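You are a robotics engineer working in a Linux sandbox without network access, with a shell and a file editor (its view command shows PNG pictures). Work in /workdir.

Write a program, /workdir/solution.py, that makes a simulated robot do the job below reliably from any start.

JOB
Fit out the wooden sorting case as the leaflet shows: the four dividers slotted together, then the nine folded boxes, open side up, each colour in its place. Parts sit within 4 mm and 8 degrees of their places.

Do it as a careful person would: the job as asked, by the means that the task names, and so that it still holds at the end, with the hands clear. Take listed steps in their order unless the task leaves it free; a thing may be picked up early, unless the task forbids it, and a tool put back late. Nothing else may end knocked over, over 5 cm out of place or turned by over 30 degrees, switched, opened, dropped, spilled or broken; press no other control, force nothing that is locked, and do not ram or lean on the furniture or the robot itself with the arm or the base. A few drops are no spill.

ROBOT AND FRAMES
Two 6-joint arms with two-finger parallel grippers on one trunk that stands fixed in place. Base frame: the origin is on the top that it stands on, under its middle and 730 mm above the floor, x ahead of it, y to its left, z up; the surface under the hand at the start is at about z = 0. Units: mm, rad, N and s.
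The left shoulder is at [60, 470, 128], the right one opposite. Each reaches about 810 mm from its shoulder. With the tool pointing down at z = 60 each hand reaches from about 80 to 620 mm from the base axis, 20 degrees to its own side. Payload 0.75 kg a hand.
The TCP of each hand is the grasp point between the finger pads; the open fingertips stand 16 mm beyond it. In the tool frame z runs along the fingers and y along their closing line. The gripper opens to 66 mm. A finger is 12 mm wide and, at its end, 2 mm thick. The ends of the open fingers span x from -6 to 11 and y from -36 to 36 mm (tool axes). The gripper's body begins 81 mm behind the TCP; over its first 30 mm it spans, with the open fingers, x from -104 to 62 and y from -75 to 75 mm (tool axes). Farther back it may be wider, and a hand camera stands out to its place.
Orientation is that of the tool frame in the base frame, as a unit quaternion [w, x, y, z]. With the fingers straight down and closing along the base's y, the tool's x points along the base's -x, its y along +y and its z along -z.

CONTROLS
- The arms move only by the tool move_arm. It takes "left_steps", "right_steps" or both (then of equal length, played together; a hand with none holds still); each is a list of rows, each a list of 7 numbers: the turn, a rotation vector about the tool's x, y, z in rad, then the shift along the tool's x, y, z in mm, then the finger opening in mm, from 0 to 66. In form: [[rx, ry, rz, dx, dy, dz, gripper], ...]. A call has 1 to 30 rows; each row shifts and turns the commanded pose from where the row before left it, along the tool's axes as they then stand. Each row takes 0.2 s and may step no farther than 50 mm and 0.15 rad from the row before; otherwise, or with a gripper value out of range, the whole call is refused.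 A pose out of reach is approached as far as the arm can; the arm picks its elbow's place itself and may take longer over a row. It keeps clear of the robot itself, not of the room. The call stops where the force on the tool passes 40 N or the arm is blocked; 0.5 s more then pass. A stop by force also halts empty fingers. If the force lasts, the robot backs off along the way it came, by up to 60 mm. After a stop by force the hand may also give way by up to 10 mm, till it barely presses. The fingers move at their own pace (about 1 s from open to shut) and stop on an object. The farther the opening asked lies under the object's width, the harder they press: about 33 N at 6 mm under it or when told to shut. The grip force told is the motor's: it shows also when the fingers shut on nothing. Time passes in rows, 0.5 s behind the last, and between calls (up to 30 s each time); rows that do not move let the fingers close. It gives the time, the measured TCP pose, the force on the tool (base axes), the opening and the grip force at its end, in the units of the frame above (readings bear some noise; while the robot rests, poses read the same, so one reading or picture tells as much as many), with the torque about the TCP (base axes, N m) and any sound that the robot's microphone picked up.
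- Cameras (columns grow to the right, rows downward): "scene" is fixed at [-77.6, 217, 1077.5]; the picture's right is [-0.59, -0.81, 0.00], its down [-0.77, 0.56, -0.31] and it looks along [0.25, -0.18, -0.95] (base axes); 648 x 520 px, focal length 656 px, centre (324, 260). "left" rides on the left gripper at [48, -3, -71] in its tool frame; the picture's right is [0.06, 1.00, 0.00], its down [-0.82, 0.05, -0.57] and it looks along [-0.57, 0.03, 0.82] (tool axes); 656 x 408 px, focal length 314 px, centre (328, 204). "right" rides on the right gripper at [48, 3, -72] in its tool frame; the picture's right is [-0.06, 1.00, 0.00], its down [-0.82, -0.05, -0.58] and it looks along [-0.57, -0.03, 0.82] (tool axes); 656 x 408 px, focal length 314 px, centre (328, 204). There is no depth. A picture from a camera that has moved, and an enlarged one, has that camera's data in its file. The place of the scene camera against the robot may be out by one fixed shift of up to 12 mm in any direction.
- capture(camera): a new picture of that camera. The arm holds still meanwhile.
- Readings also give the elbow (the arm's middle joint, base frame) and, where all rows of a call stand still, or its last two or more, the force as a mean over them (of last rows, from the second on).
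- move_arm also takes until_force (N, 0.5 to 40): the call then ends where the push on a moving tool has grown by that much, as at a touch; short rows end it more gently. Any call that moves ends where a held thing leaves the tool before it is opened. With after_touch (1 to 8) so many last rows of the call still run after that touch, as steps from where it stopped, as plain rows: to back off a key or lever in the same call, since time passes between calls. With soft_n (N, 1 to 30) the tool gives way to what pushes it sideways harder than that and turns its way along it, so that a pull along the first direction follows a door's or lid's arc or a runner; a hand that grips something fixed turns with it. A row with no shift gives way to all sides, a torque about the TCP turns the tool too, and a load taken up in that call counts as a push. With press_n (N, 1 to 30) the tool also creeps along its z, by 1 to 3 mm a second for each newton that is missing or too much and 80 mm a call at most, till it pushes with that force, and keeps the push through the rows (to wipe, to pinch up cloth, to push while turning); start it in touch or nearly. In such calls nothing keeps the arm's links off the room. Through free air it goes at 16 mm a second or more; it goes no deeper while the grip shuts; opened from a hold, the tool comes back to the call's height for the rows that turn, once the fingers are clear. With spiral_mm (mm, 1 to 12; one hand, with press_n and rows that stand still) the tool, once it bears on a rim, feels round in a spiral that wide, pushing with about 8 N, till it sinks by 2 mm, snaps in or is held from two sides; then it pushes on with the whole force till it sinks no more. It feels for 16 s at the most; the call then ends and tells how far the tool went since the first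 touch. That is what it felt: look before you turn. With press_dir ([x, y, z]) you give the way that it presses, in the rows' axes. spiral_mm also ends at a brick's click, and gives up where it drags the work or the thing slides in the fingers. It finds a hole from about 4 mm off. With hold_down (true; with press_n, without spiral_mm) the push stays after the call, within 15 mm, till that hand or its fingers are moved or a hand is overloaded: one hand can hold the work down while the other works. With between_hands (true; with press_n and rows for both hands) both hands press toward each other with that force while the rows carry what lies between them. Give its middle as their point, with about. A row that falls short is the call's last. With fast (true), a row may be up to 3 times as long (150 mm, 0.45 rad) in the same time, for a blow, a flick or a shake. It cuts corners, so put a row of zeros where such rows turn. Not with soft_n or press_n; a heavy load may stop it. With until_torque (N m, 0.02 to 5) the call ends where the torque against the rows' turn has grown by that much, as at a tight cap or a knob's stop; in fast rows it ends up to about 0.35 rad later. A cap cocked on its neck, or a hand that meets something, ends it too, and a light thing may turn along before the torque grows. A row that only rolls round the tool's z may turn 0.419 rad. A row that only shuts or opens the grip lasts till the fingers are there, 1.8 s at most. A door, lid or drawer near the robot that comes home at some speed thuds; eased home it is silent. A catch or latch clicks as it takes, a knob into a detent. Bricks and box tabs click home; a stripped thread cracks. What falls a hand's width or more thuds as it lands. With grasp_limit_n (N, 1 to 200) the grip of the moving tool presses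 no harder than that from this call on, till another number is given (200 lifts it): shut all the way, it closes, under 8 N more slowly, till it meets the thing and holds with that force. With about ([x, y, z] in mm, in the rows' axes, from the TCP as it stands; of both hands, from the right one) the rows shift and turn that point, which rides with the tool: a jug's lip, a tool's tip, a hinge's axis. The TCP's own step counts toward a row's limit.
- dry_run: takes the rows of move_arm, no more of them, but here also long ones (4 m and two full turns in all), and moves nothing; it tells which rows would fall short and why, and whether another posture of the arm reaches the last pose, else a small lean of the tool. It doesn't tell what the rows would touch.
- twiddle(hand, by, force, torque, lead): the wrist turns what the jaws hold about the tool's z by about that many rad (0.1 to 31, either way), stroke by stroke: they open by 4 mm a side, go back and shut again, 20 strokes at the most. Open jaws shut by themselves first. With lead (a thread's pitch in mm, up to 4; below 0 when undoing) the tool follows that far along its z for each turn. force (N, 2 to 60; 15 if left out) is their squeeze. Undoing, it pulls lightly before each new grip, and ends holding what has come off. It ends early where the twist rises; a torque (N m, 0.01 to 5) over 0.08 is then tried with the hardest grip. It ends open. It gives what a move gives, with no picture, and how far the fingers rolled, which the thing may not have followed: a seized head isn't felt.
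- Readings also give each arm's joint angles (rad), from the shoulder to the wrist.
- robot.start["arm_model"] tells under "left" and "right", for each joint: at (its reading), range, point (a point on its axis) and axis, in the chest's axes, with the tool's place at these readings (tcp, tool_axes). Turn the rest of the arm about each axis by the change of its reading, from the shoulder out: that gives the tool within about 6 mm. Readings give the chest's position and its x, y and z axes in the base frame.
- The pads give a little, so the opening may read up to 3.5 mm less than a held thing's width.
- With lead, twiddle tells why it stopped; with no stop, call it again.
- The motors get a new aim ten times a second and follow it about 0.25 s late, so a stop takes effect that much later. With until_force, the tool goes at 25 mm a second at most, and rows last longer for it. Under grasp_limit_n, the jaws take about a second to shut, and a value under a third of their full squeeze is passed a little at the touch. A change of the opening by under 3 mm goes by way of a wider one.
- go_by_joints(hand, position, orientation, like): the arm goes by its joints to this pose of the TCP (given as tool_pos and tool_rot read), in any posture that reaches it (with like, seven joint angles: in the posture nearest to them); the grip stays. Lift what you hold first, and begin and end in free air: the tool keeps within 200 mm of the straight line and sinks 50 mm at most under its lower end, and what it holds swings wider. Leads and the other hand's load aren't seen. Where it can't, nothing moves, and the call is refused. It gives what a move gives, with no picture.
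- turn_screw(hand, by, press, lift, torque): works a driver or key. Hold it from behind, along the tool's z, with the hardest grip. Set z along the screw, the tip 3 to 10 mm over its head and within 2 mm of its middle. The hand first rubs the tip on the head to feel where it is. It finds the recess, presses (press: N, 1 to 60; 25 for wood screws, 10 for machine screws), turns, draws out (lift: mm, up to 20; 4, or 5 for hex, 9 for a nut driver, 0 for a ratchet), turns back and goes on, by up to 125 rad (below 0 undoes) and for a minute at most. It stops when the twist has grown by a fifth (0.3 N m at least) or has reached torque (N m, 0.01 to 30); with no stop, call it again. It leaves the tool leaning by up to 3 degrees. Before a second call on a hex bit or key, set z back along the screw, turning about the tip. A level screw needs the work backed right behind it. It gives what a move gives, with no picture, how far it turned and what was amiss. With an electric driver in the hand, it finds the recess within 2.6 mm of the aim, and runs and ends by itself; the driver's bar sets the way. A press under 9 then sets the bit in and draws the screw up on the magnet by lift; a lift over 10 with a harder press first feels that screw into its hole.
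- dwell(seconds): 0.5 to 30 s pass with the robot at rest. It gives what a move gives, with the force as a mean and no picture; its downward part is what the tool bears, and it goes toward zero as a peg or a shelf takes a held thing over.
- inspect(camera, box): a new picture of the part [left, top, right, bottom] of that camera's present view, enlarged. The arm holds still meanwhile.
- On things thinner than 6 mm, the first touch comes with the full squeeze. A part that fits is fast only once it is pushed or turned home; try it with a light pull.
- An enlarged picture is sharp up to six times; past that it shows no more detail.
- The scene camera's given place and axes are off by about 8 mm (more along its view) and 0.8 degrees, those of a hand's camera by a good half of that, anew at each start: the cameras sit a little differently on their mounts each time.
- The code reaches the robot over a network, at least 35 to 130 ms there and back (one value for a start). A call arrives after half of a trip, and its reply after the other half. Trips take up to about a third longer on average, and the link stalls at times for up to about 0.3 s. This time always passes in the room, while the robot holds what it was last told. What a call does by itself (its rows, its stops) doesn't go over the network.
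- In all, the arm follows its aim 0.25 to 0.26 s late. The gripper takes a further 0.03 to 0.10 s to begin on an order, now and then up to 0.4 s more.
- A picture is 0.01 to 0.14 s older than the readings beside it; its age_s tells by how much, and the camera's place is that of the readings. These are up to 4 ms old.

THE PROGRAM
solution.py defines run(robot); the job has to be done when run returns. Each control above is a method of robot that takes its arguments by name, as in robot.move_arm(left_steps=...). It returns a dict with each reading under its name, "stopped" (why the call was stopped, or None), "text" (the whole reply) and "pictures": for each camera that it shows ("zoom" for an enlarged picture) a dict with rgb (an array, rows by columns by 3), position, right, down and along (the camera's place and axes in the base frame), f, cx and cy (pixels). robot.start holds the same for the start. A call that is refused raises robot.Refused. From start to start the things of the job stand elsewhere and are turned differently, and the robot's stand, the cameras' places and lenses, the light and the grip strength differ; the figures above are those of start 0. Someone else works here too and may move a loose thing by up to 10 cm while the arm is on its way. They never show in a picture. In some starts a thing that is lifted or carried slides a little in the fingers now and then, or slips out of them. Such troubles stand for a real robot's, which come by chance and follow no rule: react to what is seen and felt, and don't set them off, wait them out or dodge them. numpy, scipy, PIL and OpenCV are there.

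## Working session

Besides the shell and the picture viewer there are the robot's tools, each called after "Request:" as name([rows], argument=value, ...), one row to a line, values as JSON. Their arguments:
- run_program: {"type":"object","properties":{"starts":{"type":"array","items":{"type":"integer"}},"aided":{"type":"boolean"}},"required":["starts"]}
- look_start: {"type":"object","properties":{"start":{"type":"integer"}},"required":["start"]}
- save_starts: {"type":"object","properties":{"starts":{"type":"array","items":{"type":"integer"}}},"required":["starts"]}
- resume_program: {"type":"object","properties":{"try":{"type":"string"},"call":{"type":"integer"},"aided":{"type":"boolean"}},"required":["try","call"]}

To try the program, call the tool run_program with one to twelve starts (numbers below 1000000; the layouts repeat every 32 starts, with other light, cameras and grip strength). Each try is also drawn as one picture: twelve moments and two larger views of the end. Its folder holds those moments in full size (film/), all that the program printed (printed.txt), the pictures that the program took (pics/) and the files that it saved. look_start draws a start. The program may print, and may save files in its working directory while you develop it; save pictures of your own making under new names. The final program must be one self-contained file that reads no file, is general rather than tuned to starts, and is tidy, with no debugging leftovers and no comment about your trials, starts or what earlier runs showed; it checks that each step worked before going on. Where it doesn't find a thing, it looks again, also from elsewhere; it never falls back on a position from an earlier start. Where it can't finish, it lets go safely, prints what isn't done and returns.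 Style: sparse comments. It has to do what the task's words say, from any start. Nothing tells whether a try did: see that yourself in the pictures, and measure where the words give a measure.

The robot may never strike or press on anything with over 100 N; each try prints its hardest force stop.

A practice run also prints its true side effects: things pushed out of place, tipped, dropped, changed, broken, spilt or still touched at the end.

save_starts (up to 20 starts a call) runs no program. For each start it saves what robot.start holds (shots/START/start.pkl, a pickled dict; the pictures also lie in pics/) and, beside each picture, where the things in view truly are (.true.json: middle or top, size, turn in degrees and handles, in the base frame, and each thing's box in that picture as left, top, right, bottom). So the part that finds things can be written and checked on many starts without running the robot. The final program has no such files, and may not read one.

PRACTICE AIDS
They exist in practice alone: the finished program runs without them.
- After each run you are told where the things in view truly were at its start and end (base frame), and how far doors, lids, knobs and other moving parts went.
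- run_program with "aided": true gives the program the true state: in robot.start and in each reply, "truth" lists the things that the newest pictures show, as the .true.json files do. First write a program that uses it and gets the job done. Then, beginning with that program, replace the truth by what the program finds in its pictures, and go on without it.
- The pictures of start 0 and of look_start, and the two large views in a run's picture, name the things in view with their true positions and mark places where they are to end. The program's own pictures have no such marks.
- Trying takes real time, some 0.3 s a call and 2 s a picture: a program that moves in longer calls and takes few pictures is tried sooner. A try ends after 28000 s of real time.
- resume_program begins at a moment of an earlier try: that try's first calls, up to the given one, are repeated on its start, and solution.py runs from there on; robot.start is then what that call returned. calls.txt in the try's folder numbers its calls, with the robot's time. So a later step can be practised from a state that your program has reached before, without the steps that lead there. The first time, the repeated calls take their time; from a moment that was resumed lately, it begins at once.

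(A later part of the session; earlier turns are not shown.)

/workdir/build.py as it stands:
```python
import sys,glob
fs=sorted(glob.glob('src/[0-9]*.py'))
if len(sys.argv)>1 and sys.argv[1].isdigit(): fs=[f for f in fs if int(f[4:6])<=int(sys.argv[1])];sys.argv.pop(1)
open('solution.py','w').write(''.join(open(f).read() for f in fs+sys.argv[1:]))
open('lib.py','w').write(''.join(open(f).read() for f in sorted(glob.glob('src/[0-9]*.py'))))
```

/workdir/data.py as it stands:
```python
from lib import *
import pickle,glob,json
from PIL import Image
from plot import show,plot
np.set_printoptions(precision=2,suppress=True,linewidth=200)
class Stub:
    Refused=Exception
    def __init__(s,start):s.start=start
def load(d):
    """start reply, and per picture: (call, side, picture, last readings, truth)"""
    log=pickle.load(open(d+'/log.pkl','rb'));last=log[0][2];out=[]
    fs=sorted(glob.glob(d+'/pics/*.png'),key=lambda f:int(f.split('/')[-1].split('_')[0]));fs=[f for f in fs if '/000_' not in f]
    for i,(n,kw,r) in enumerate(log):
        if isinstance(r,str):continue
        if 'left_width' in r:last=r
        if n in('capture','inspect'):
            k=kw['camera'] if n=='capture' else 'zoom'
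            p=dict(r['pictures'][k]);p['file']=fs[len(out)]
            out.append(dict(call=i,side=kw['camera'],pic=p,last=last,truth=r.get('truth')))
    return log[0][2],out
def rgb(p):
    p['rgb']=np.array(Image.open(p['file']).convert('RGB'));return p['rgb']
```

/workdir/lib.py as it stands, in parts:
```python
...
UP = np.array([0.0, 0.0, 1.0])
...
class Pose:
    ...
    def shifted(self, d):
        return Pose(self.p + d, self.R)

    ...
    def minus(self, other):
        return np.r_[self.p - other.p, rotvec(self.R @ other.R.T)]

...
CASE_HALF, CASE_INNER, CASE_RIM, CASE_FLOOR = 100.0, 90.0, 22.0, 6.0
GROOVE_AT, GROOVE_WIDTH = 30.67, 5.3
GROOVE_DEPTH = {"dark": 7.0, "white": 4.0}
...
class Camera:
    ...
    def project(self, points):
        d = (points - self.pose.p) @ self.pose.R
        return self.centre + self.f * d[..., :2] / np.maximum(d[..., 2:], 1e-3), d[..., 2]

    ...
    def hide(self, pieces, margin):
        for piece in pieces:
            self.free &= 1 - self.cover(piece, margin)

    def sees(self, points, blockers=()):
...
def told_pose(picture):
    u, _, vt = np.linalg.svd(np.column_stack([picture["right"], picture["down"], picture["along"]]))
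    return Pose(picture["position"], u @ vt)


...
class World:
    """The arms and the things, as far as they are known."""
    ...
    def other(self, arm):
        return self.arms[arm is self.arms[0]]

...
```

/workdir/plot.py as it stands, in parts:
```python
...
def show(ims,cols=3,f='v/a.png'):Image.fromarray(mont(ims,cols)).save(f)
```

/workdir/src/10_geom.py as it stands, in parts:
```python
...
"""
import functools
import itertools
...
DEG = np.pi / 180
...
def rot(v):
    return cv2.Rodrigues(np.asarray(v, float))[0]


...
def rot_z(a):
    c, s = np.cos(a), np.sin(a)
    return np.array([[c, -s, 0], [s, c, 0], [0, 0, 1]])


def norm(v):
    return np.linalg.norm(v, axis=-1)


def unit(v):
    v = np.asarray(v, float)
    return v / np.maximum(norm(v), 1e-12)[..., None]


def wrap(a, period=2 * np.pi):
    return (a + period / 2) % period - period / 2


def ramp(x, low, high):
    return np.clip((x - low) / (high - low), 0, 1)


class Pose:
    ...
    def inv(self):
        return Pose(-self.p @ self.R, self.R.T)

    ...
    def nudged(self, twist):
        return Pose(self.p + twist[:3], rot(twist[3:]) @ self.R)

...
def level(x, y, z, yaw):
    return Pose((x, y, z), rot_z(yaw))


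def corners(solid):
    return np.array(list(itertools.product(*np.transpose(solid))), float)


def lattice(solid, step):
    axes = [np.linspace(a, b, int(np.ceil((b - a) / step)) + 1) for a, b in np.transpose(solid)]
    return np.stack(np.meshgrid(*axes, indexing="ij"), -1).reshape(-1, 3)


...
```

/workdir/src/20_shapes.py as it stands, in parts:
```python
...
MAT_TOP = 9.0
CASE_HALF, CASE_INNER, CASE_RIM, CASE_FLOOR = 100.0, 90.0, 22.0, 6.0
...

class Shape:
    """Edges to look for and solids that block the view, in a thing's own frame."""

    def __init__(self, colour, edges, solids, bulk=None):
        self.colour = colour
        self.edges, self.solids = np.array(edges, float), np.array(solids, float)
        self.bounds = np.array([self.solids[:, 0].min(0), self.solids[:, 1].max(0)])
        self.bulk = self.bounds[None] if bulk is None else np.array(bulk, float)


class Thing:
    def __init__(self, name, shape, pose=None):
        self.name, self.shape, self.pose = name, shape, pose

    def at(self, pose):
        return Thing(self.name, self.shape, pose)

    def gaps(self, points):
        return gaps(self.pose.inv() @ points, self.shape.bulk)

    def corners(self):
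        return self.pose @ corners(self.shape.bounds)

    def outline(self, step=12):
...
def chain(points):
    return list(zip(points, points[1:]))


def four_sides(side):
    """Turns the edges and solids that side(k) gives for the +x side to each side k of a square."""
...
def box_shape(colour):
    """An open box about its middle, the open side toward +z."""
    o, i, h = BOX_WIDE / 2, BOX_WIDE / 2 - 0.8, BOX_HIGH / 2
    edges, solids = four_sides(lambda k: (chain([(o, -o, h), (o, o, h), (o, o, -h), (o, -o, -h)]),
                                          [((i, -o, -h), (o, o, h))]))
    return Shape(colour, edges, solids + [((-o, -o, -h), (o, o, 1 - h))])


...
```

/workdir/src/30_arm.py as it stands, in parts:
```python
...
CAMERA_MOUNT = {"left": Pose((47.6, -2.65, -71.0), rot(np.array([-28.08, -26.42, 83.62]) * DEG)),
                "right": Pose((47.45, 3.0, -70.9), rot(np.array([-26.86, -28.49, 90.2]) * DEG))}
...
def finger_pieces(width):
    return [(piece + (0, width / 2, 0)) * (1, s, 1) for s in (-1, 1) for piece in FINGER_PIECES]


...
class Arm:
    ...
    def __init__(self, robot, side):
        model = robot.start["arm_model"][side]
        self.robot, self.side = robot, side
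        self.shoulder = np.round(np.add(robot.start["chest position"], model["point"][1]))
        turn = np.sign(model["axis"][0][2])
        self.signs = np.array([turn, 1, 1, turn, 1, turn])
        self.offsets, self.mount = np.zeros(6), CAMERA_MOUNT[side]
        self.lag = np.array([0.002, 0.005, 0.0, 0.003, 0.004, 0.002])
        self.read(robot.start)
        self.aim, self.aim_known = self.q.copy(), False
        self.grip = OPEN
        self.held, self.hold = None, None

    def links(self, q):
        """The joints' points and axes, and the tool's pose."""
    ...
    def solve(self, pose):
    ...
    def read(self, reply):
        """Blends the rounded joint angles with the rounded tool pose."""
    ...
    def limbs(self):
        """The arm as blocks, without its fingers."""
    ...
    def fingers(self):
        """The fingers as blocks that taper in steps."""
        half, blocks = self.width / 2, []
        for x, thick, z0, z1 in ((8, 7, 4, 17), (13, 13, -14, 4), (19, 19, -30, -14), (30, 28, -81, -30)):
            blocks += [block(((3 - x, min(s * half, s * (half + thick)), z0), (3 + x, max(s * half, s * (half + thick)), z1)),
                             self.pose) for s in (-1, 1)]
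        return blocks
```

View /workdir/v/b.png

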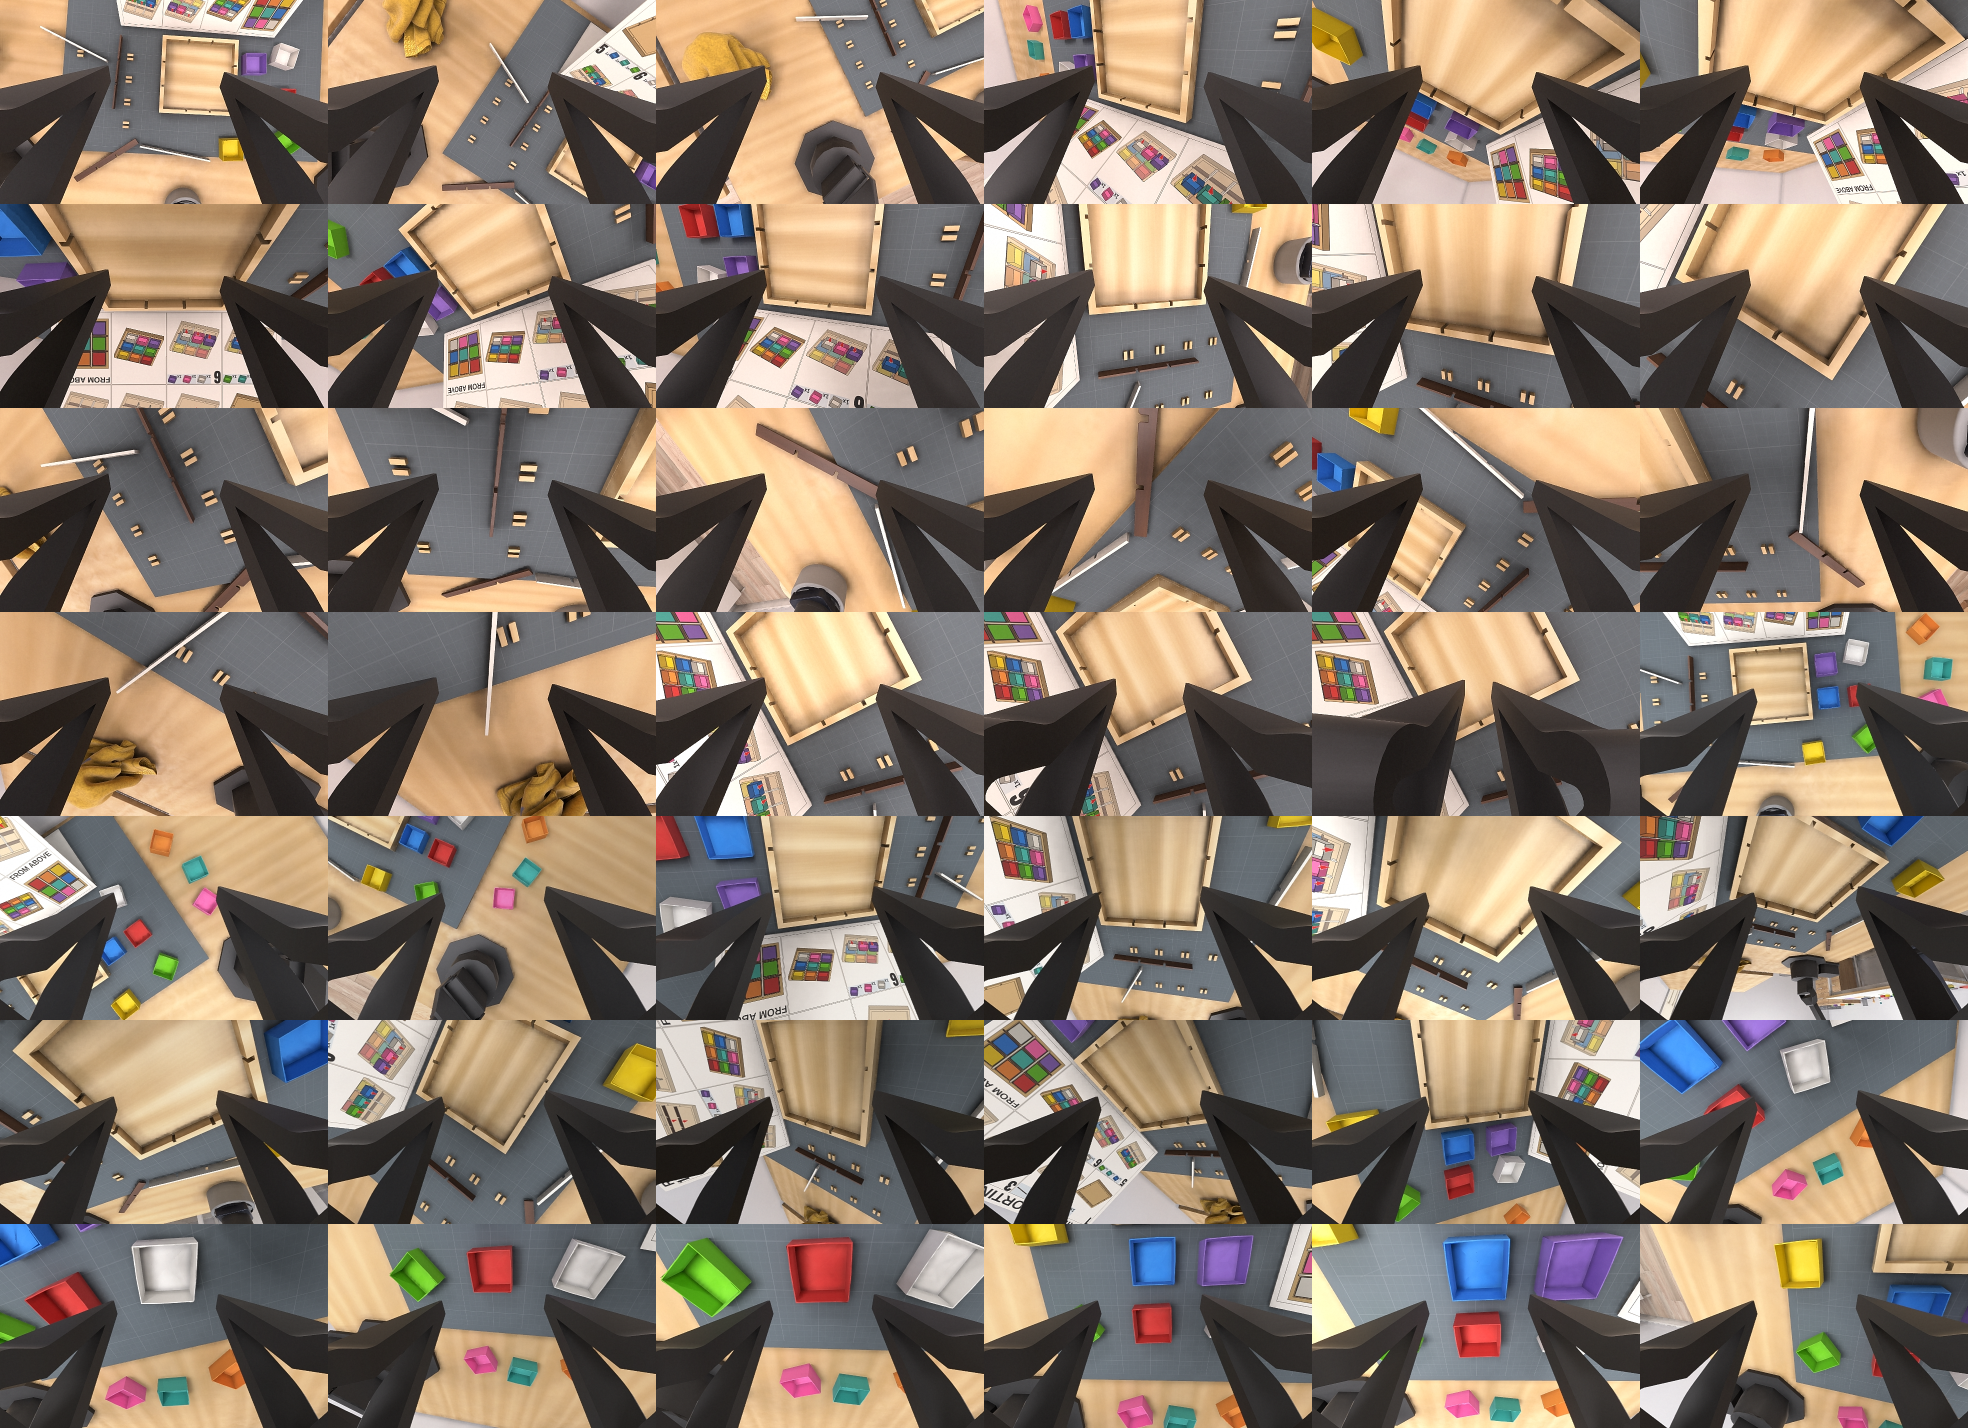

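```bash
cd /workdir && python - <<'E'
s=open('src/20_shapes.py').read()
s=s.replace('''        self.bulk = self.bounds[None] if bulk is None else np.array(bulk, float)
''','''        self.bulk = self.bounds[None] if bulk is None else np.array(bulk, float)

    @functools.lru_cache(None)
    def samples(self, step):
        return sample_edges(self.edges, step)

    def silhouette(self, eye, step):
        """Points, directions and outward hints along the outline of the bounds, as seen from an eye."""
        middle, half = self.bounds.mean(0), (self.bounds[1] - self.bounds[0]) / 2
        edges = []
        for axis, a, b in itertools.product(range(3), (-1, 1), (-1, 1)):
            signs = np.roll([0, a, b], axis)
            if np.sum(signs * (eye - middle) > half * np.abs(signs)) == 1:
                edges.append([middle + half * (signs + end * np.eye(3)[axis]) for end in (-1, 1)])
        return sample_edges(edges, step)
''').replace("Points, directions and outward hints along","Points and directions along")
s=s.replace('''class Shape:''','''def sample_edges(edges, step):
    points, directions = [np.zeros((0, 3))], [np.zeros((0, 3))]
    for a, b in edges:
        count = max(1, round(norm(b - a) / step))
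        points.append(a + (b - a) * (np.arange(count)[:, None] + 0.5) / count)
        directions.append(np.tile(unit(b - a), (count, 1)))
    return np.vstack(points), np.vstack(directions)


class Shape:''')
s=s.replace('''    edges, solids = four_sides(lambda k: (chain([(o, -o, h), (o, o, h), (o, o, -h), (o, -o, -h)]),
                                          [((i, -o, -h), (o, o, h))]))
''','''    outside = chain([(o, -o, h), (o, o, h), (o, o, -h), (o, -o, -h)])
    inside = chain([(i, -i, h), (i, i, h), (i, i, 1 - h), (i, -i, 1 - h)])
    edges, solids = four_sides(lambda k: (outside + inside, [((i, -o, -h), (o, o, h))]))
''')
open('src/20_shapes.py','w').write(s)
E
cat > src/42_colour.py <<'E'


def likeness(view, colour):
    h, s, v = view.hsv
    return ramp(h, 12, 20) * ramp(-h, -68, -60) * ramp(s, 0.08, 0.16) * ramp(-s, -0.75, -0.65) * ramp(v, 0.2, 0.3)
E
cat > src/44_fit.py <<'E'


class View(Camera):
    """A picture from a hand's camera, placed by the arm's present calibration."""

    def __init__(self, arm, picture, others=()):
        self.arm, self.width, self.others = arm, arm.width, others
        self.q = arm.solve(told_pose(picture) @ CAMERA_MOUNT[arm.side].inv())
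        self.rgb = cv2.GaussianBlur(np.asarray(picture["rgb"], np.float32), (0, 0), 0.7)
        super().__init__(None, (picture["f"], picture["cx"], picture["cy"]), self.rgb.shape[:2])
        self.maps = {}
        self.place()

    def place(self):
        tool = self.arm.tool(self.q + self.arm.offsets)
        self.pose, self.free = tool @ self.arm.mount, np.ones(self.size, np.uint8)
        self.hide([tool @ piece for piece in finger_pieces(self.width)], self.f * self.arm.doubt)
        self.hide([thing.corners() for thing in self.others], self.f * self.arm.doubt / 2)

    def moved(self, pose):
        view = copy.copy(self)
        view.pose = pose
        return view

    @functools.cached_property
    def hsv(self):
        return cv2.split(cv2.cvtColor(self.rgb / 255, cv2.COLOR_RGB2HSV))

    def like(self, colour):
        if colour not in self.maps:
            self.maps[colour] = likeness(self, colour).astype(np.float32)
        return self.maps[colour]

    def values(self, image, uv, border=cv2.BORDER_REPLICATE):
        at = (uv - 0.5).astype(np.float32).reshape(len(uv), -1, 2)
        return cv2.remap(image, at, None, cv2.INTER_LINEAR, borderMode=border).reshape(uv.shape[:-1] + image.shape[2:])

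    def profiles(self, image, uv, normal, steps, along):
        """The image across each edge point, averaged along the edge."""
        tangent = normal[:, ::-1] * (1, -1)
        at = uv[:, None, None] + normal[:, None, None] * steps[:, None, None] + tangent[:, None, None] * along[:, None]
        return self.values(image, at).mean(2)

    def nearest_edges(self, uv, normal, reach):
        """How far along each normal the likeliest edge lies, and how clear it is."""
        steps = np.arange(-reach - 1, reach + 1.01, 0.5)
        profile = self.profiles(self.rgb, uv, normal, steps, np.arange(-1.5, 2))
        slope = norm(profile[:, 2:] - profile[:, :-2])
        offset, height = peaks(slope, steps[1:-1], reach)
        return offset, ramp(height, 2.5, 14)

    def nearest_outline(self, colour, uv, normal, reach):
        """The same for where a colour ends, going outward."""
        steps = np.arange(-reach - 4, reach + 4.01)
        profile = self.profiles(self.like(colour), uv, normal, steps, np.array([-1.0, 1.0]))
        free = self.values(self.free, uv[:, None] + normal[:, None] * steps[:, None], cv2.BORDER_CONSTANT)
        inside, outside = profile[:, :-6] + profile[:, 1:-5] + profile[:, 2:-4], \
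            profile[:, 4:-2] + profile[:, 5:-1] + profile[:, 6:]
        offset, height = peaks(np.maximum(inside - outside, 0) / 3 * free[:, 6:] * free[:, :-6], steps[3:-3], reach)
        return offset, ramp(height, 0.15, 0.5)


def peaks(strength, steps, reach):
    a, b, c = strength[:, :-2], strength[:, 1:-1], strength[:, 2:]
    merit = np.where((b >= c) & (b > a), np.sqrt(b) * np.exp(-0.5 * (steps[1:-1] / reach) ** 2), 0)
    best = np.arange(len(merit)), merit.argmax(1)
    between = 0.5 * (a - c)[best] / np.minimum((a - 2 * b + c)[best], -1e-6)
    return steps[1:-1][best[1]] + np.clip(between, -1, 1) * (steps[1] - steps[0]), b[best] * (merit[best] > 0)


# ---------------------------------------------------------------- fitting shapes to pictures

def sigmas(shift, turn):
    return np.r_[np.broadcast_to(shift, 3), np.broadcast_to(turn, 3) * DEG].astype(float)


FIXED, SLACK = sigmas(1e-3, 1e-4), sigmas(0.4, 0.08)


def measure(view, thing, reach, outline, blockers):
    """Edge points of a thing in a view: where they are, how they move the picture, how far off they show."""
    eye = thing.pose.inv() @ view.pose.p
    step = float(np.clip(np.round(5 * norm(eye) / view.f), 1, 8))
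    points, directions = thing.shape.silhouette(eye, 1.5 * step) if outline else thing.shape.samples(step)
    points, directions = thing.pose @ points, directions @ thing.pose.R.T
    seen = view.sees(points, blockers if outline else [thing, *blockers])
    points, directions = points[seen], directions[seen]
    if not len(points):
        return points, points, np.zeros(0), np.zeros(0)
    uv, depth = view.project(points)
    normal = unit(view.project(points + 0.1 * directions)[0] - uv)[:, ::-1] * (-1, 1)
    if outline:
        middle = view.project(thing.pose @ thing.shape.bounds.mean(0))[0]
        normal *= np.where(np.sum((uv - middle) * normal, 1) < 0, -1, 1)[:, None]
        offset, weight = view.nearest_outline(thing.shape.colour, uv, normal, reach)
    else:
        offset, weight = view.nearest_edges(uv, normal, reach)
    gradient = np.c_[view.f * normal, -np.sum(normal * (uv - view.centre), 1)] / depth[:, None] @ view.pose.R.T
    return points, gradient, offset, weight


class Match:
    """A thing's pose, and the cameras', adjusted till its edges lie on those in the pictures.

    spread is the doubt about the thing's pose along its own axes, slack that about each camera's.
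    """

    def __init__(self, thing, views, spread, slack=SLACK, blockers=(), outline=(), edges=(3, 2, 1.5)):
        self.thing, self.views, self.blockers = thing.at(thing.pose), list(views), blockers
        prior = np.diag(np.r_[spread, np.tile(slack, len(views))] ** -2.0)
        x = np.zeros(len(prior))
        for reach, by_colour in [(r, True) for r in outline] + [(r, False) for r in edges]:
            J, offset, weight = self.linearise(reach, by_colour)
            scale, change = max(reach / 4, 0.4) * (1.5 if by_colour else 1), np.zeros(len(x))
            for loose in (3, 2, 1, 1):
                trust = weight / (1 + ((offset - J @ change) / (loose * scale)) ** 2) / scale ** 2
                self.information = (J.T * trust) @ J
                change = np.linalg.solve(self.information + prior, (J.T * trust) @ offset - prior @ x)
            x += change
            self.thing.pose = thing.pose @ Pose(x[:3], rot(x[3:6]))
            self.views = [view.moved(view.pose.nudged(twist)) for view, twist in zip(views, x[6:].reshape(-1, 6))]
        self.pose, self.count = self.thing.pose, len(offset)
        self.hits = np.sqrt(weight) * np.exp(-0.5 * ((offset - J @ change) / (1.5 if by_colour else 0.6)) ** 2)
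        self.support = self.hits.sum() / max(self.count, 1)
        self.strain = x @ prior @ x
        self.doubt = np.sqrt(np.diag(np.linalg.inv(self.information + prior)))[:6]

    def linearise(self, reach, outline):
        rows, pose = [], self.thing.pose
        for k, view in enumerate(self.views):
            points, gradient, offset, weight = measure(view, self.thing, reach, outline, self.blockers)
            J = np.zeros((len(points), 6 + 6 * len(self.views)))
            J[:, :6] = np.c_[gradient @ pose.R, np.cross(points - pose.p, gradient) @ pose.R]
            J[:, 6 * k + 6:6 * k + 12] = -np.c_[gradient, np.cross(points - view.pose.p, gradient)]
            rows.append((J, offset, weight))
        return (np.concatenate(column) for column in zip(*rows))


def from_above(view, image, z, middle, half, step):
    """An image laid out on a level plane; returns it with the mask of what is seen and the grid."""
    x, y = (np.arange(-h, h + 0.1, step) + m for m, h in zip(middle, half))
    grid = np.stack(np.broadcast_arrays(x[None], y[:, None], z), -1)
    uv, depth = view.project(grid)
    uv = np.clip(uv, -1e4, 1e4)
    seen = view.values(view.free, uv, cv2.BORDER_CONSTANT) * (depth > 20)
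    return view.values(image, uv) * seen, seen.astype(np.float32), grid


def case_guesses(view):
    """Places where a square of wood stands out from its surroundings."""
    wood, seen, grid = from_above(view, view.like("wood"), MAT_TOP + CASE_RIM - 4, (290, 70), (330, 440), 5.0)
    offsets = lattice(((-170, -170, 0), (170, 170, 0)), 5).reshape(69, 69, 3).transpose(1, 0, 2)
    yaws, scores = np.arange(0, 90, 5) * DEG, []
    for yaw in yaws:
        out = np.abs(offsets @ rot_z(yaw)).max(2)
        inside, ring = (out < CASE_HALF) * (0.4 + (out > 75)), (out > CASE_HALF + 4) & (out < CASE_HALF + 24)
        kernel = (inside / inside.sum() - ring / ring.sum()).astype(np.float32)
        scores.append(cv2.filter2D(2 * wood - seen, -1, kernel, borderType=cv2.BORDER_CONSTANT))
    best, which, guesses = np.max(scores, 0), np.argmax(scores, 0), []
    while len(guesses) < 3 and best.max() > 0.55:
        at = np.unravel_index(best.argmax(), best.shape)
        guesses.append(level(*grid[at][:2], MAT_TOP, yaws[which[at]]))
        best[norm(grid - grid[at]) < 45] = 0
    return guesses
E
sed -i 's/^import functools/import copy\nimport functools/' src/10_geom.py
sed -i 's/        self.offsets, self.mount = np.zeros(6), CAMERA_MOUNT\[side\]/        self.offsets, self.mount, self.doubt = np.zeros(6), CAMERA_MOUNT[side], 0.08/' src/30_arm.py
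python build.py && cat >> data.py <<'E'
def views(d,sel=None):
    st,P=load(d);w=World(Stub(st));V=[]
    for i,p in enumerate(P):
        if sel is not None and not sel(i,p):continue
        for a in w.arms:a.read(p['last'])
        arm=w.arms[p['side']=='right'];rgb(p['pic']);o=w.other(arm)
        v=View(arm,p['pic'],o.limbs()+o.fingers());v.truth=p['truth'];v.index=i;v.call=p['call'];v.raw=p['pic'].pop('rgb');V.append(v)
    return w,V
def draw(v,things,im=None,blockers=(),scale=1,col=(0,255,0)):
    im=cv2.resize(v.raw,None,fx=scale,fy=scale,interpolation=cv2.INTER_CUBIC) if im is None else im
    for t in things:
        P=t.pose@t.shape.samples(2.)[0];P=P[v.sees(P,[t,*blockers])]
        for u in v.project(P)[0]*scale:im[int(u[1]),int(u[0])]=col
    return im
def truth_case(v):
    for t in v.truth:
        if t['name']=='wooden sorting case':return level(*t['centre'][:2],9,t['yaw']*DEG+np.pi/2*CASE_K)
CASE_K=0
E
cat > ex/t2.py <<'E'
import sys;sys.path.insert(0,'.')
from data import *
import time
d=sys.argv[1];w,V=views(d,lambda i,p:i%23<12)
ims=[]
for v in V:
    t=time.time();G=case_guesses(v);t1=time.time()-t;T=truth_case(v)
    M=[Match(w.case.at(g@level(0,0,0,k*np.pi/2)),[v],FIXED,sigmas(25,4),outline=(20,12,6),edges=(4,3,2,1.5)) for g in G for k in(0,1)]
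    if not M:print(v.index,'none');continue
    m=max(M,key=lambda m:m.hits.sum())
    print(v.index,len(G),np.array([m.support for m in M]),m.count,(m.pose.p-T.p)[:2] if T else None,'%.0f'%(wrap(m.pose.yaw-T.yaw,np.pi)/DEG) if T else '','%.2f %.2f'%(t1,time.time()-t))
    ims.append(draw(m.views[0],[m.thing]))
show(ims[:12],3)
E
python ex/t2.py runs/011_start7
```

```text
0 3 [0.93 0.95 0.48 0.48 0.3  0.29] 210 [-13.   3.] -2 0.05 0.10
1 3 [0.37 0.37 0.35 0.36 0.4  0.4 ] 228 [ 27. 453.] 88 0.04 0.10
2 3 [0.23 0.23 0.94 0.96 0.17 0.17] 101 [-13.   3.] -2 0.04 0.09
3 3 [0.93 0.95 0.55 0.55 0.15 0.16] 238 [7. 3.] -2 0.04 0.10
4 2 [0.92 0.95 0.25 0.25] 260 [ -8. -22.] 3 0.04 0.08
5 2 [0.91 0.93 0.41 0.41] 272 [  2. -12.] 3 0.04 0.08
6 1 [0.91 0.95] 203 [27.  3.] -2 0.04 0.06
7 3 [0.96 0.98 0.34 0.34 0.35 0.37] 217 [-8. -7.] -2 0.05 0.11
8 3 [0.95 0.97 0.34 0.36 0.4  0.37] 170 [ -3. -12.] -2 0.04 0.09
9 3 [0.92 0.95 0.45 0.45 0.39 0.39] 167 [-13.   3.] -2 0.04 0.10
10 2 [0.73 0.96 0.33 0.34] 179 [-3.  8.] -2 0.04 0.08
11 1 [0.91 0.95] 197 [-3.  8.] -2 0.04 0.06
23 3 [0.92 0.95 0.49 0.48 0.37 0.37] 186 [2. 8.] -2 0.04 0.09
24 2 [0.34 0.34 0.25 0.25] 137 [-298. -252.] 88 0.04 0.07
25 1 [0.8  0.79] 108 [ 12. -17.] 88 0.04 0.06
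26 2 [0.95 0.97 0.54 0.53] 153 [ 7. 13.] -2 0.04 0.07
27 3 [0.94 0.96 0.29 0.28 0.2  0.21] 181 [ 2. 18.] -2 0.04 0.10
28 3 [0.94 0.97 0.32 0.34 0.13 0.12] 249 [-3. 13.] -2 0.04 0.09
29 3 [0.88 0.91 0.34 0.32 0.33 0.33] 233 [-3. 13.] 3 0.04 0.08
30 3 [0.96 0.98 0.22 0.21 0.24 0.23] 239 [-8.  8.] -2 0.04 0.09
31 3 [0.96 0.97 0.38 0.39 0.13 0.13] 214 [-3.  8.] -2 0.04 0.11
32 3 [0.93 0.95 0.27 0.27 0.24 0.24] 220 [-3. 18.] -2 0.05 0.14
33 3 [0.93 0.95 0.32 0.32 0.31 0.29] 229 [-3. 18.] -2 0.04 0.11
34 3 [0.95 0.97 0.36 0.36 0.45 0.47] 185 [2. 3.] -2 0.04 0.11
```

```bash
cd /workdir && cat > ex/t3.py <<'E'
import sys;sys.path.insert(0,'.')
from data import *
from scipy.optimize import least_squares
OUT={}
for d in sys.argv[1:]:
    w,V=views(d,lambda i,p:True);S=[]
    for v in V:
        T=truth_case(v)
        if T is None or v.width<60:continue
        G=[g for g in case_guesses(v) if norm(g.p-T.p)<60]
        M=[Match(w.case.at(g@level(0,0,0,np.round((T.yaw+np.pi/2-g.yaw)/(np.pi/2))*np.pi/2)),[v],FIXED,sigmas(25,4),outline=(20,12,6),edges=(4,3,2,1.5)) for g in G[:1]]
        if not M or M[0].support<.85:continue
        m=M[0];C=np.linalg.inv(m.information[6:,6:]+np.eye(6)*1e-6)
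        S.append(dict(side=v.arm.side,q=v.q,rel=m.pose.inv()@m.views[0].pose,C=C,i=v.index,T=T,sup=m.support))
    OUT[d]=S
pickle.dump(OUT,open('ex/cal1.pkl','wb'))
E
python ex/t3.py runs/011_start{0,3,7,16}; cat > ex/t4.py <<'E'
import sys;sys.path.insert(0,'.')
from data import *
from scipy.optimize import least_squares
OUT=pickle.load(open('ex/cal1.pkl','rb'))
def torque(a,q):
    P,A,T=a.links(q);m=[(0.8,(P[0]+P[2])/2,2),(0.6,(P[2]+P[3])/2,4),(0.8,(P[3]+T.p)/2,6)]
    return np.array([sum(mm*9.81*np.cross(c-P[j],-UP)@A[j]/1000 for mm,c,n in m if j<n) for j in range(6)])
def solve(d,S,flex,verbose):
    w=World(Stub(load(d)[0]));T=S[0]['T']
    def parts(x):
        R=[]
        for s in S:
            k=s['side']=='right';a=w.arms[k];y=x[3+18*k:21+18*k]
            C=a.tool(s['q']+y[:6]+y[12:]*torque(a,s['q']))@a.mount.nudged(y[6:12])
            R.append((level(T.p[0]+x[0],T.p[1]+x[1],9,T.yaw+np.pi/2+x[2])@s['rel']).minus(C))
        return np.array(R)
    W=[np.linalg.cholesky(np.linalg.inv(s['C']*4+np.diag(sigmas(.3,.06)**2))).T for s in S]
    sp=np.r_[30,30,1,np.tile(np.r_[np.full(6,.04),sigmas(5,.6),np.full(6,.01 if flex else 1e-6)],2)]
    f=lambda x:np.r_[np.concatenate([a@b for a,b in zip(W,parts(x*sp))]),x]
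    r=least_squares(f,np.zeros(39),loss='soft_l1',f_scale=2);x=r.x*sp;R=parts(x)*[1,1,1,57.3,57.3,57.3]
    print(d,'flex',flex,len(S),'chi',np.mean(r.fun**2).round(2),'med',np.median(abs(R),0),'case',x[:3]*[1,1,57.3])
    for k in(0,1):
        y=x[3+18*k:21+18*k];print('   ',y[:6]/DEG,y[6:9],y[9:12]/DEG,y[12:]/DEG if flex else '')
    if verbose:
        for s,rr in zip(S,R):print(s['i'],rr,np.sqrt(np.diag(s['C']))[[2,3]]*[1,57.3],s['q'])
    return x
if __name__=='__main__':
  for d,S in OUT.items():
    for flex in(0,1):solve(d,S,flex,d.endswith('t7') and flex==0)
E
python ex/t4.py
```

```text
runs/011_start0 flex 0 22 chi 0.45 med [0.46 0.26 0.23 0.1  0.12 0.03] case [-0.31  1.85  0.  ]
    [-0.63  0.2   0.22  1.87 -0.26  1.49] [-5.33 -3.25 -3.59] [ 0.33 -0.25  0.14] 
    [ 0.92 -0.16  0.01 -1.01 -1.26  0.53] [ 3.27 -0.29 -4.54] [ 0.14 -0.04  0.04] 
runs/011_start0 flex 1 22 chi 0.43 med [0.5  0.25 0.2  0.08 0.13 0.03] case [-0.61  2.12 -0.01]
    [-0.63  0.03  0.33  1.86 -0.28  1.5 ] [-5.31 -3.24 -3.77] [ 0.34 -0.25  0.14] [-0.    0.03 -0.01 -0.03 -0.09 -0.  ]
    [ 0.96 -0.16 -0.3  -1.   -1.23  0.57] [ 3.27 -0.28 -4.47] [ 0.12 -0.05  0.04] [ 0.    0.    0.09  0.01 -0.14  0.  ]
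runs/011_start3 flex 0 12 chi 0.93 med [0.46 0.22 0.55 0.13 0.13 0.08] case [ 1.26 -1.65 -0.52]
    [-1.13  1.12 -1.05  1.54 -0.96  0.5 ] [ 4.35 -0.59 -5.97] [-0.21 -0.06  0.04] 
    [ 1.44 -0.03 -0.02 -4.19 -0.44  5.32] [-0.16  1.16 -0.59] [ 0.1  -0.53  0.23] 
runs/011_start3 flex 1 12 chi 0.88 med [0.57 0.14 0.54 0.08 0.15 0.06] case [ 3.88  0.13 -0.29]
    [-0.8   0.82 -1.63  1.55 -0.96  0.59] [ 4.21 -0.48 -5.98] [-0.21 -0.03  0.04] [-0.    0.03  0.22  0.04 -0.11  0.  ]
    [ 1.33  1.23 -0.9  -4.27 -0.08  5.05] [-0.49  1.   -0.88] [ 0.12 -0.5   0.22] [-0.   -0.1  -0.02 -0.02  0.17  0.  ]
runs/011_start7 flex 0 23 chi 0.95 med [0.35 0.61 0.55 0.14 0.1  0.05] case [-2.15 -0.16 -0.43]
    [-0.82  0.01  0.07  1.66 -0.13 -2.39] [-3.43 -1.6   4.  ] [-0.09  0.04 -0.13] 
    [-0.01  0.17  0.1  -0.51  1.09 -0.37] [ 3.78 -0.18 -3.65] [ 0.31 -0.44 -0.02] 
0 [ 0.48 -2.35 -0.33  0.37  0.06  0.02] [1.2  0.13] [-1.32  0.19  1.03  0.59  1.73  1.98]
2 [-2.47 -2.81  6.1   0.65 -0.3   0.11] [3.19 0.25] [ 0.4  -0.81  1.9  -0.48  1.66 -2.35]
3 [-0.99 -0.35  1.02  0.13 -0.17  0.16] [0.36 0.07] [-0.54  0.31  1.54 -0.78  1.28 -0.16]
4 [-0.35 -0.31  0.69  0.08 -0.09  0.12] [0.08 0.03] [-0.79  0.45  1.41 -0.47  1.11  0.53]
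5 [ 0.09 -0.08  0.27  0.13 -0.02 -0.02] [0.1  0.02] [-1.02  0.32  1.61 -0.03  0.83  0.11]
6 [-0.15 -0.03 -0.02  0.2  -0.03 -0.04] [0.07 0.06] [-1.26  0.57  1.18  0.4   1.29 -1.29]
7 [-0.21 -0.4   0.04  0.09 -0.04 -0.01] [0.29 0.11] [-0.94  0.52  0.9  -0.15  1.64 -0.35]
8 [-0.62 -0.44 -0.16  0.02 -0.13  0.03] [0.4  0.14] [-0.75  0.58  0.87 -0.44  1.67 -0.68]
9 [-0.27 -0.63 -0.18  0.05  0.02  0.06] [0.38 0.16] [-0.69  0.67  0.76 -0.54  1.64 -2.3 ]
11 [ 0.26 -0.35  0.71  0.14  0.1   0.08] [0.17 0.06] [-1.14  0.25  1.79  0.38  0.58  2.86]
20 [ 0.07 -0.18  0.15  0.01  0.04  0.06] [0.2  0.06] [-0.84  0.2   1.61 -0.42  0.95 -1.6 ]
23 [-2.16  2.32 -1.31 -0.37 -0.26  0.02] [0.95 0.15] [ 1.32  0.2   1.03 -0.6   1.74 -1.98]
26 [-0.99  0.52  0.2   0.07 -0.24 -0.05] [0.41 0.12] [0.83 0.34 1.23 0.28 1.45 0.72]
27 [ 0.03  0.61  0.06 -0.11 -0.    0.06] [0.23 0.08] [ 1.08  0.43  1.07 -0.14  1.57 -0.52]
28 [ 0.47  0.8   0.55 -0.23  0.03 -0.02] [0.09 0.05] [ 1.03  0.48  1.24 -0.07  1.27 -1.08]
29 [-0.07  1.06  1.2  -0.02 -0.04  0.04] [0.27 0.04] [ 0.63  0.46  1.15  0.4   1.5  -1.53]
30 [-0.12  0.91  0.44 -0.2  -0.07 -0.01] [0.1  0.08] [ 0.95  0.74  0.79  0.07  1.63 -1.72]
31 [-0.34  1.28 -1.06 -0.34 -0.17  0.02] [0.13 0.12] [ 1.35  0.76  0.6  -0.55  1.89 -0.92]
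32 [-0.5   0.66 -0.37 -0.29 -0.2  -0.05] [0.28 0.06] [ 1.42  0.22  1.6  -0.61  1.25  0.05]
33 [-0.72  0.25 -0.86 -0.2  -0.27 -0.  ] [0.31 0.05] [ 1.33  0.19  1.6  -0.46  1.21  0.4 ]
34 [-1.9   1.05 -1.48 -0.31 -0.48 -0.05] [0.32 0.13] [ 1.18  0.19  1.5  -0.22  1.08  2.7 ]
42 [-1.52  0.5   1.39 -0.21 -0.12 -0.16] [0.75 0.07] [ 1.28  0.14  1.83 -0.    1.19  1.19]
43 [-0.28  0.71  0.61 -0.02 -0.15 -0.15] [0.27 0.05] [0.8  0.13 1.71 0.43 0.94 1.55]
runs/011_start7 flex 1 23 chi 0.86 med [0.38 0.45 0.58 0.11 0.12 0.05] case [-1.84  0.27 -0.39]
    [-0.77 -0.19  0.2   1.67 -0.15 -2.38] [-3.42 -1.54  3.88] [-0.09  0.03 -0.13] [-0.    0.03 -0.03 -0.06  0.15  0.  ]
    [-0.02  0.54  1.25 -0.48  1.06 -0.41] [ 3.71 -0.24 -4.48] [ 0.32 -0.45 -0.02] [-0.   -0.03 -0.39 -0.36  0.06  0.  ]
runs/011_start16 flex 0 27 chi 0.5 med [0.41 0.39 0.36 0.1  0.07 0.03] case [ 0.97 -1.89  0.4 ]
    [ 0.95 -0.23  0.08 -2.94 -0.24  3.23] [-2.99  4.47  0.52] [ 0.03 -0.43  0.13] 
    [-0.88 -0.36  0.54  1.37  0.26 -2.7 ] [ 3.25  1.3  -1.92] [ 0.08  0.17 -0.17] 
runs/011_start16 flex 1 27 chi 0.46 med [0.41 0.39 0.42 0.1  0.06 0.03] case [ 0.85 -1.99  0.38]
    [ 0.93 -0.27  0.02 -2.93 -0.25  3.21] [-3.02  4.44  0.38] [ 0.03 -0.44  0.13] [ 0.    0.01  0.02 -0.08 -0.21  0.  ]
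    [-0.88 -0.46  0.23  1.38  0.28 -2.7 ] [ 3.21  1.26 -2.2 ] [ 0.08  0.17 -0.17] [ 0.    0.01  0.11 -0.1  -0.33  0.  ]
```

```bash
cd /workdir && cat > ex/t5.py <<'E'
import sys;sys.path.insert(0,'.')
from data import *
names='outer_top outer_bot bot_z inner gpos gwid deep shallow f k1'.split()
for d in sys.argv[1:]:
  for side in('left','right'):
    w,V=views(d,lambda i,p:p['side']==side);H=0;b=0;rs=[]
    for v in V:
        T=truth_case(v)
        if T is None or v.width<60 or norm(v.pose.p-T.p)>330:continue
        G=[g for g in case_guesses(v) if norm(g.p-T.p)<60]
        M=[Match(w.case.at(g@level(0,0,0,np.round((T.yaw+np.pi/2-g.yaw)/(np.pi/2))*np.pi/2)),[v],FIXED,sigmas(25,4),outline=(20,12,6),edges=(4,3,2,1.5,1.5)) for g in G[:1]]
        if not M or M[0].support<.85:continue
        m=M[0];vv=m.views[0];P,g,off,wt=measure(vv,m.thing,1.5,False,())
        L=m.pose.inv()@P;gl=g@m.pose.R;ax=np.abs(L[:,:2]).argmax(1);i=np.arange(len(L));out=L[i,ax];lat=L[i,1-ax]
        go=gl[i,ax]*np.sign(out);gt=gl[i,1-ax]*np.sign(lat);out=abs(out);lat=abs(lat)
        side_e=(out>90.01)&(out<99)&(abs(abs(lat-30.67)-2.65)<.01);back=(out>90.01)&(out<99)&~side_e
        uv,dep=vv.project(P);du=(uv-vv.centre);n=(g@vv.pose.R)[:,:2]*dep[:,None]/vv.f;rad=(du*n).sum(1)
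        D=np.c_[go*(out>99.9)*(L[:,2]>21.9),go*(out>99.9)*(L[:,2]<.1),gl[:,2]*(L[:,2]<.1),go*(out<90.01),gt*side_e,gt*side_e*np.sign(lat-30.67)/2,go*back*(ax==0),go*back*(ax==1),rad/100,rad*(norm(du)/vv.f)**2/100]
        J=np.c_[g,np.cross(P-vv.pose.p,g)];W=wt/(1+(off/.3)**2)
        A=np.c_[J,D];N=(A.T*W)@A;r=(A.T*W)@off;K=N[6:,:6]@np.linalg.inv(N[:6,:6]+1e-9*np.eye(6));H=H+N[6:,6:]-K@N[:6,6:];b=b+r[6:]-K@r[:6];rs.append(np.median(abs(off[wt>.5])))
    Pm=np.eye(10)*1e-2;Pm[0,0]=1e6
    print(d,side,len(rs),np.mean(rs).round(2),np.linalg.solve(H+Pm,b))
print(names)
E
python ex/t5.py runs/011_start{0,3,7,16}
```

```text
runs/011_start0 left 12 0.09 [ 0.    0.19  0.65  0.02 -0.   -0.3  -0.16 -0.02 -0.03 -0.23]
runs/011_start0 right 8 0.08 [-0.   -0.42  0.01  0.02  0.02 -0.24  0.26  0.02 -0.19 -0.12]
runs/011_start3 left 7 0.07 [-0.    0.    0.    0.01  0.07 -0.28  0.07 -0.08 -0.12 -0.51]
runs/011_start3 right 4 0.08 [-0.    0.    0.   -0.03  0.01 -0.37  0.13 -0.05 -0.6  -0.45]
runs/011_start7 left 9 0.1 [ 0.    0.04  0.76  0.07  0.   -0.21 -0.48  0.06 -0.04 -0.  ]
runs/011_start7 right 11 0.09 [-0.    0.14  1.07  0.03 -0.03 -0.27 -0.31 -0.05 -0.14 -0.13]
runs/011_start16 left 11 0.07 [ 0.    0.01  0.44  0.06  0.01 -0.25 -0.08  0.03 -0.02 -0.14]
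runs/011_start16 right 10 0.09 [-0.    0.    0.    0.08  0.01 -0.21  0.29  0.09 -0.1  -0.04]
['outer_top', 'outer_bot', 'bot_z', 'inner', 'gpos', 'gwid', 'deep', 'shallow', 'f', 'k1']
```

```bash
cd /workdir && sed -i 's/GROOVE_AT, GROOVE_WIDTH = 30.67, 5.3/GROOVE_AT, GROOVE_WIDTH = 30.67, 5.0/' src/20_shapes.py && python build.py && python ex/t3.py runs/011_start{0,3,7,16} && cat > ex/t6.py <<'E'
import sys;sys.path.insert(0,'.')
from data import *
import lib
from scipy.optimize import least_squares
OUT=pickle.load(open('ex/cal1.pkl','rb'))
from t4 import torque
def solve(d,S,mode):
    w=World(Stub(load(d)[0]));T=S[0]['T'];N=33
    def parts(x):
        R=[]
        for s in S:
            k=s['side']=='right';a=w.arms[k];y=x[6+N*k:6+N*(k+1)];q=s['q']
            q=q+y[:6]+y[12:18]*torque(a,q)+y[27:33]*(q-[0,.3,1.3,0,1.3,0])
            P,A,t=a.links(q);t=t.shifted(unit(P[2]-P[1])*y[24]+unit(P[3]-P[2])*y[25]+A[1]*y[26])
            B=Pose(a.shoulder);C=B.nudged(y[18:24])@B.inv()@t@a.mount.nudged(y[6:12])
            R.append((level(T.p[0],T.p[1],9,T.yaw+np.pi/2).nudged(x[:6])@s['rel']).minus(C))
        return np.array(R)
    W=[np.linalg.cholesky(np.linalg.inv(s['C']*1+np.diag(sigmas(.1,.04)**2))).T for s in S]
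    on=lambda c,v,n:np.broadcast_to(v,n)*(1 if c in mode else 1e-5)
    sp=np.r_[.4,.4,on('z',1,1),on('z',.003,2),.005,np.tile(np.r_[np.full(6,.04),sigmas(5,.6),on('f',.01,6),on('b',sigmas(3,.5),6),on('l',2,3),on('g',.01,6)],2)]
    f=lambda x:np.r_[np.concatenate([a@b for a,b in zip(W,parts(x*sp))]),x]
    r=least_squares(f,np.zeros(len(sp)),max_nfev=8);x=r.x*sp;R=parts(x)*[1,1,1,57.3,57.3,57.3]
    print(d[-7:],mode,'cost',r.cost.round(0),len(S)*3,'med',np.median(abs(R),0),x[:6]*[1,1,1,57,57,57] if 'z' in mode else'')
    for k in(0,1):
        y=x[6+N*k:6+N*(k+1)]
        if len(mode)>1:print('   ',y[6:9],y[9:12]/DEG,y[12:18]/DEG,y[18:21],y[21:24]/DEG,y[24:27],y[27:]*100)
    return x
for d,S in OUT.items():
    if d[-1] in'76':
        for mode in('-','z','f','b','l','g','zfblg'):solve(d,S,mode)
E
cd /workdir && PYTHONPATH=ex python ex/t6.py
```

```text
Traceback (most recent call last):
  File "/workdir/ex/t6.py", line 2, in <module>
    from data import *
  File "/workdir/data.py", line 1, in <module>
    from lib import *
  File "/workdir/lib.py", line 10, in <module>
    import cv2
ModuleNotFoundError: No module named 'cv2'
```

```bash
cd /workdir && python ex/t6.py
```

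```text
_start7 - cost 346.0 69 med [0.36 0.65 0.58 0.17 0.09 0.03] 
_start7 z cost 166.0 69 med [0.36 0.2  0.4  0.06 0.08 0.02] [-2.    0.01 -3.41  0.05  0.35 -0.43]
_start7 f cost 300.0 69 med [0.38 0.43 0.6  0.13 0.12 0.05] 
_start7 b cost 70.0 69 med [0.22 0.16 0.31 0.03 0.05 0.03] 
_start7 l cost 230.0 69 med [0.4  0.3  0.6  0.1  0.08 0.03] 
_start7 g cost 272.0 69 med [0.3  0.43 0.44 0.15 0.11 0.06] 
_start7 zfblg cost 36.0 69 med [0.19 0.16 0.18 0.03 0.04 0.02] [-0.06  0.04 -0.14 -0.04  0.02 -0.29]
    [-3.43 -1.41  4.05] [-0.07  0.03 -0.14] [ 0.   -0.01  0.06 -0.03 -0.18  0.  ] [ 0.44 -1.33  0.46] [ 0.26  0.03 -0.02] [ 0.54 -1.1  -0.13] [ 0.05 -0.33 -0.15  0.12 -0.13 -0.03]
    [ 4.02 -0.75 -3.13] [ 0.16 -0.53 -0.02] [-0.   -0.1   0.12  0.02 -0.24 -0.  ] [ 3.04 -1.12  0.82] [ 0.02 -0.6   0.01] [ 1.27 -0.49  0.36] [-0.18  0.1  -0.34  0.03 -0.25 -0.01]
start16 - cost 218.0 81 med [0.37 0.39 0.36 0.09 0.06 0.04] 
start16 z cost 213.0 81 med [0.47 0.42 0.32 0.1  0.06 0.04] [ 1.26 -1.66 -0.48  0.03 -0.03  0.42]
start16 f cost 200.0 81 med [0.36 0.37 0.41 0.1  0.05 0.05] 
start16 b cost 154.0 81 med [0.31 0.23 0.31 0.05 0.06 0.03] 
start16 l cost 164.0 81 med [0.32 0.26 0.31 0.04 0.06 0.03] 
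start16 g cost 185.0 81 med [0.3  0.42 0.31 0.08 0.05 0.03] 
start16 zfblg cost 119.0 81 med [0.34 0.21 0.26 0.04 0.06 0.03] [-0.01 -0.07 -0.1   0.05 -0.02  0.15]
    [-3.06  4.41  0.28] [ 0.04 -0.44  0.16] [-0.    0.03 -0.02  0.21 -0.25 -0.  ] [0.44 3.64 1.42] [0.11 0.12 0.02] [-0.45 -0.8   0.25] [-0.21 -0.67 -0.08  0.45  0.02 -0.01]
    [ 3.39  1.04 -1.81] [ 0.02  0.11 -0.17] [ 0.    0.04 -0.14  0.22  0.06  0.  ] [ 0.3   0.55 -0.49] [-0.21 -0.07 -0.03] [-0.26 -0.53 -0.5 ] [ 0.08 -0.39 -0.    0.47  0.06 -0.03]
```

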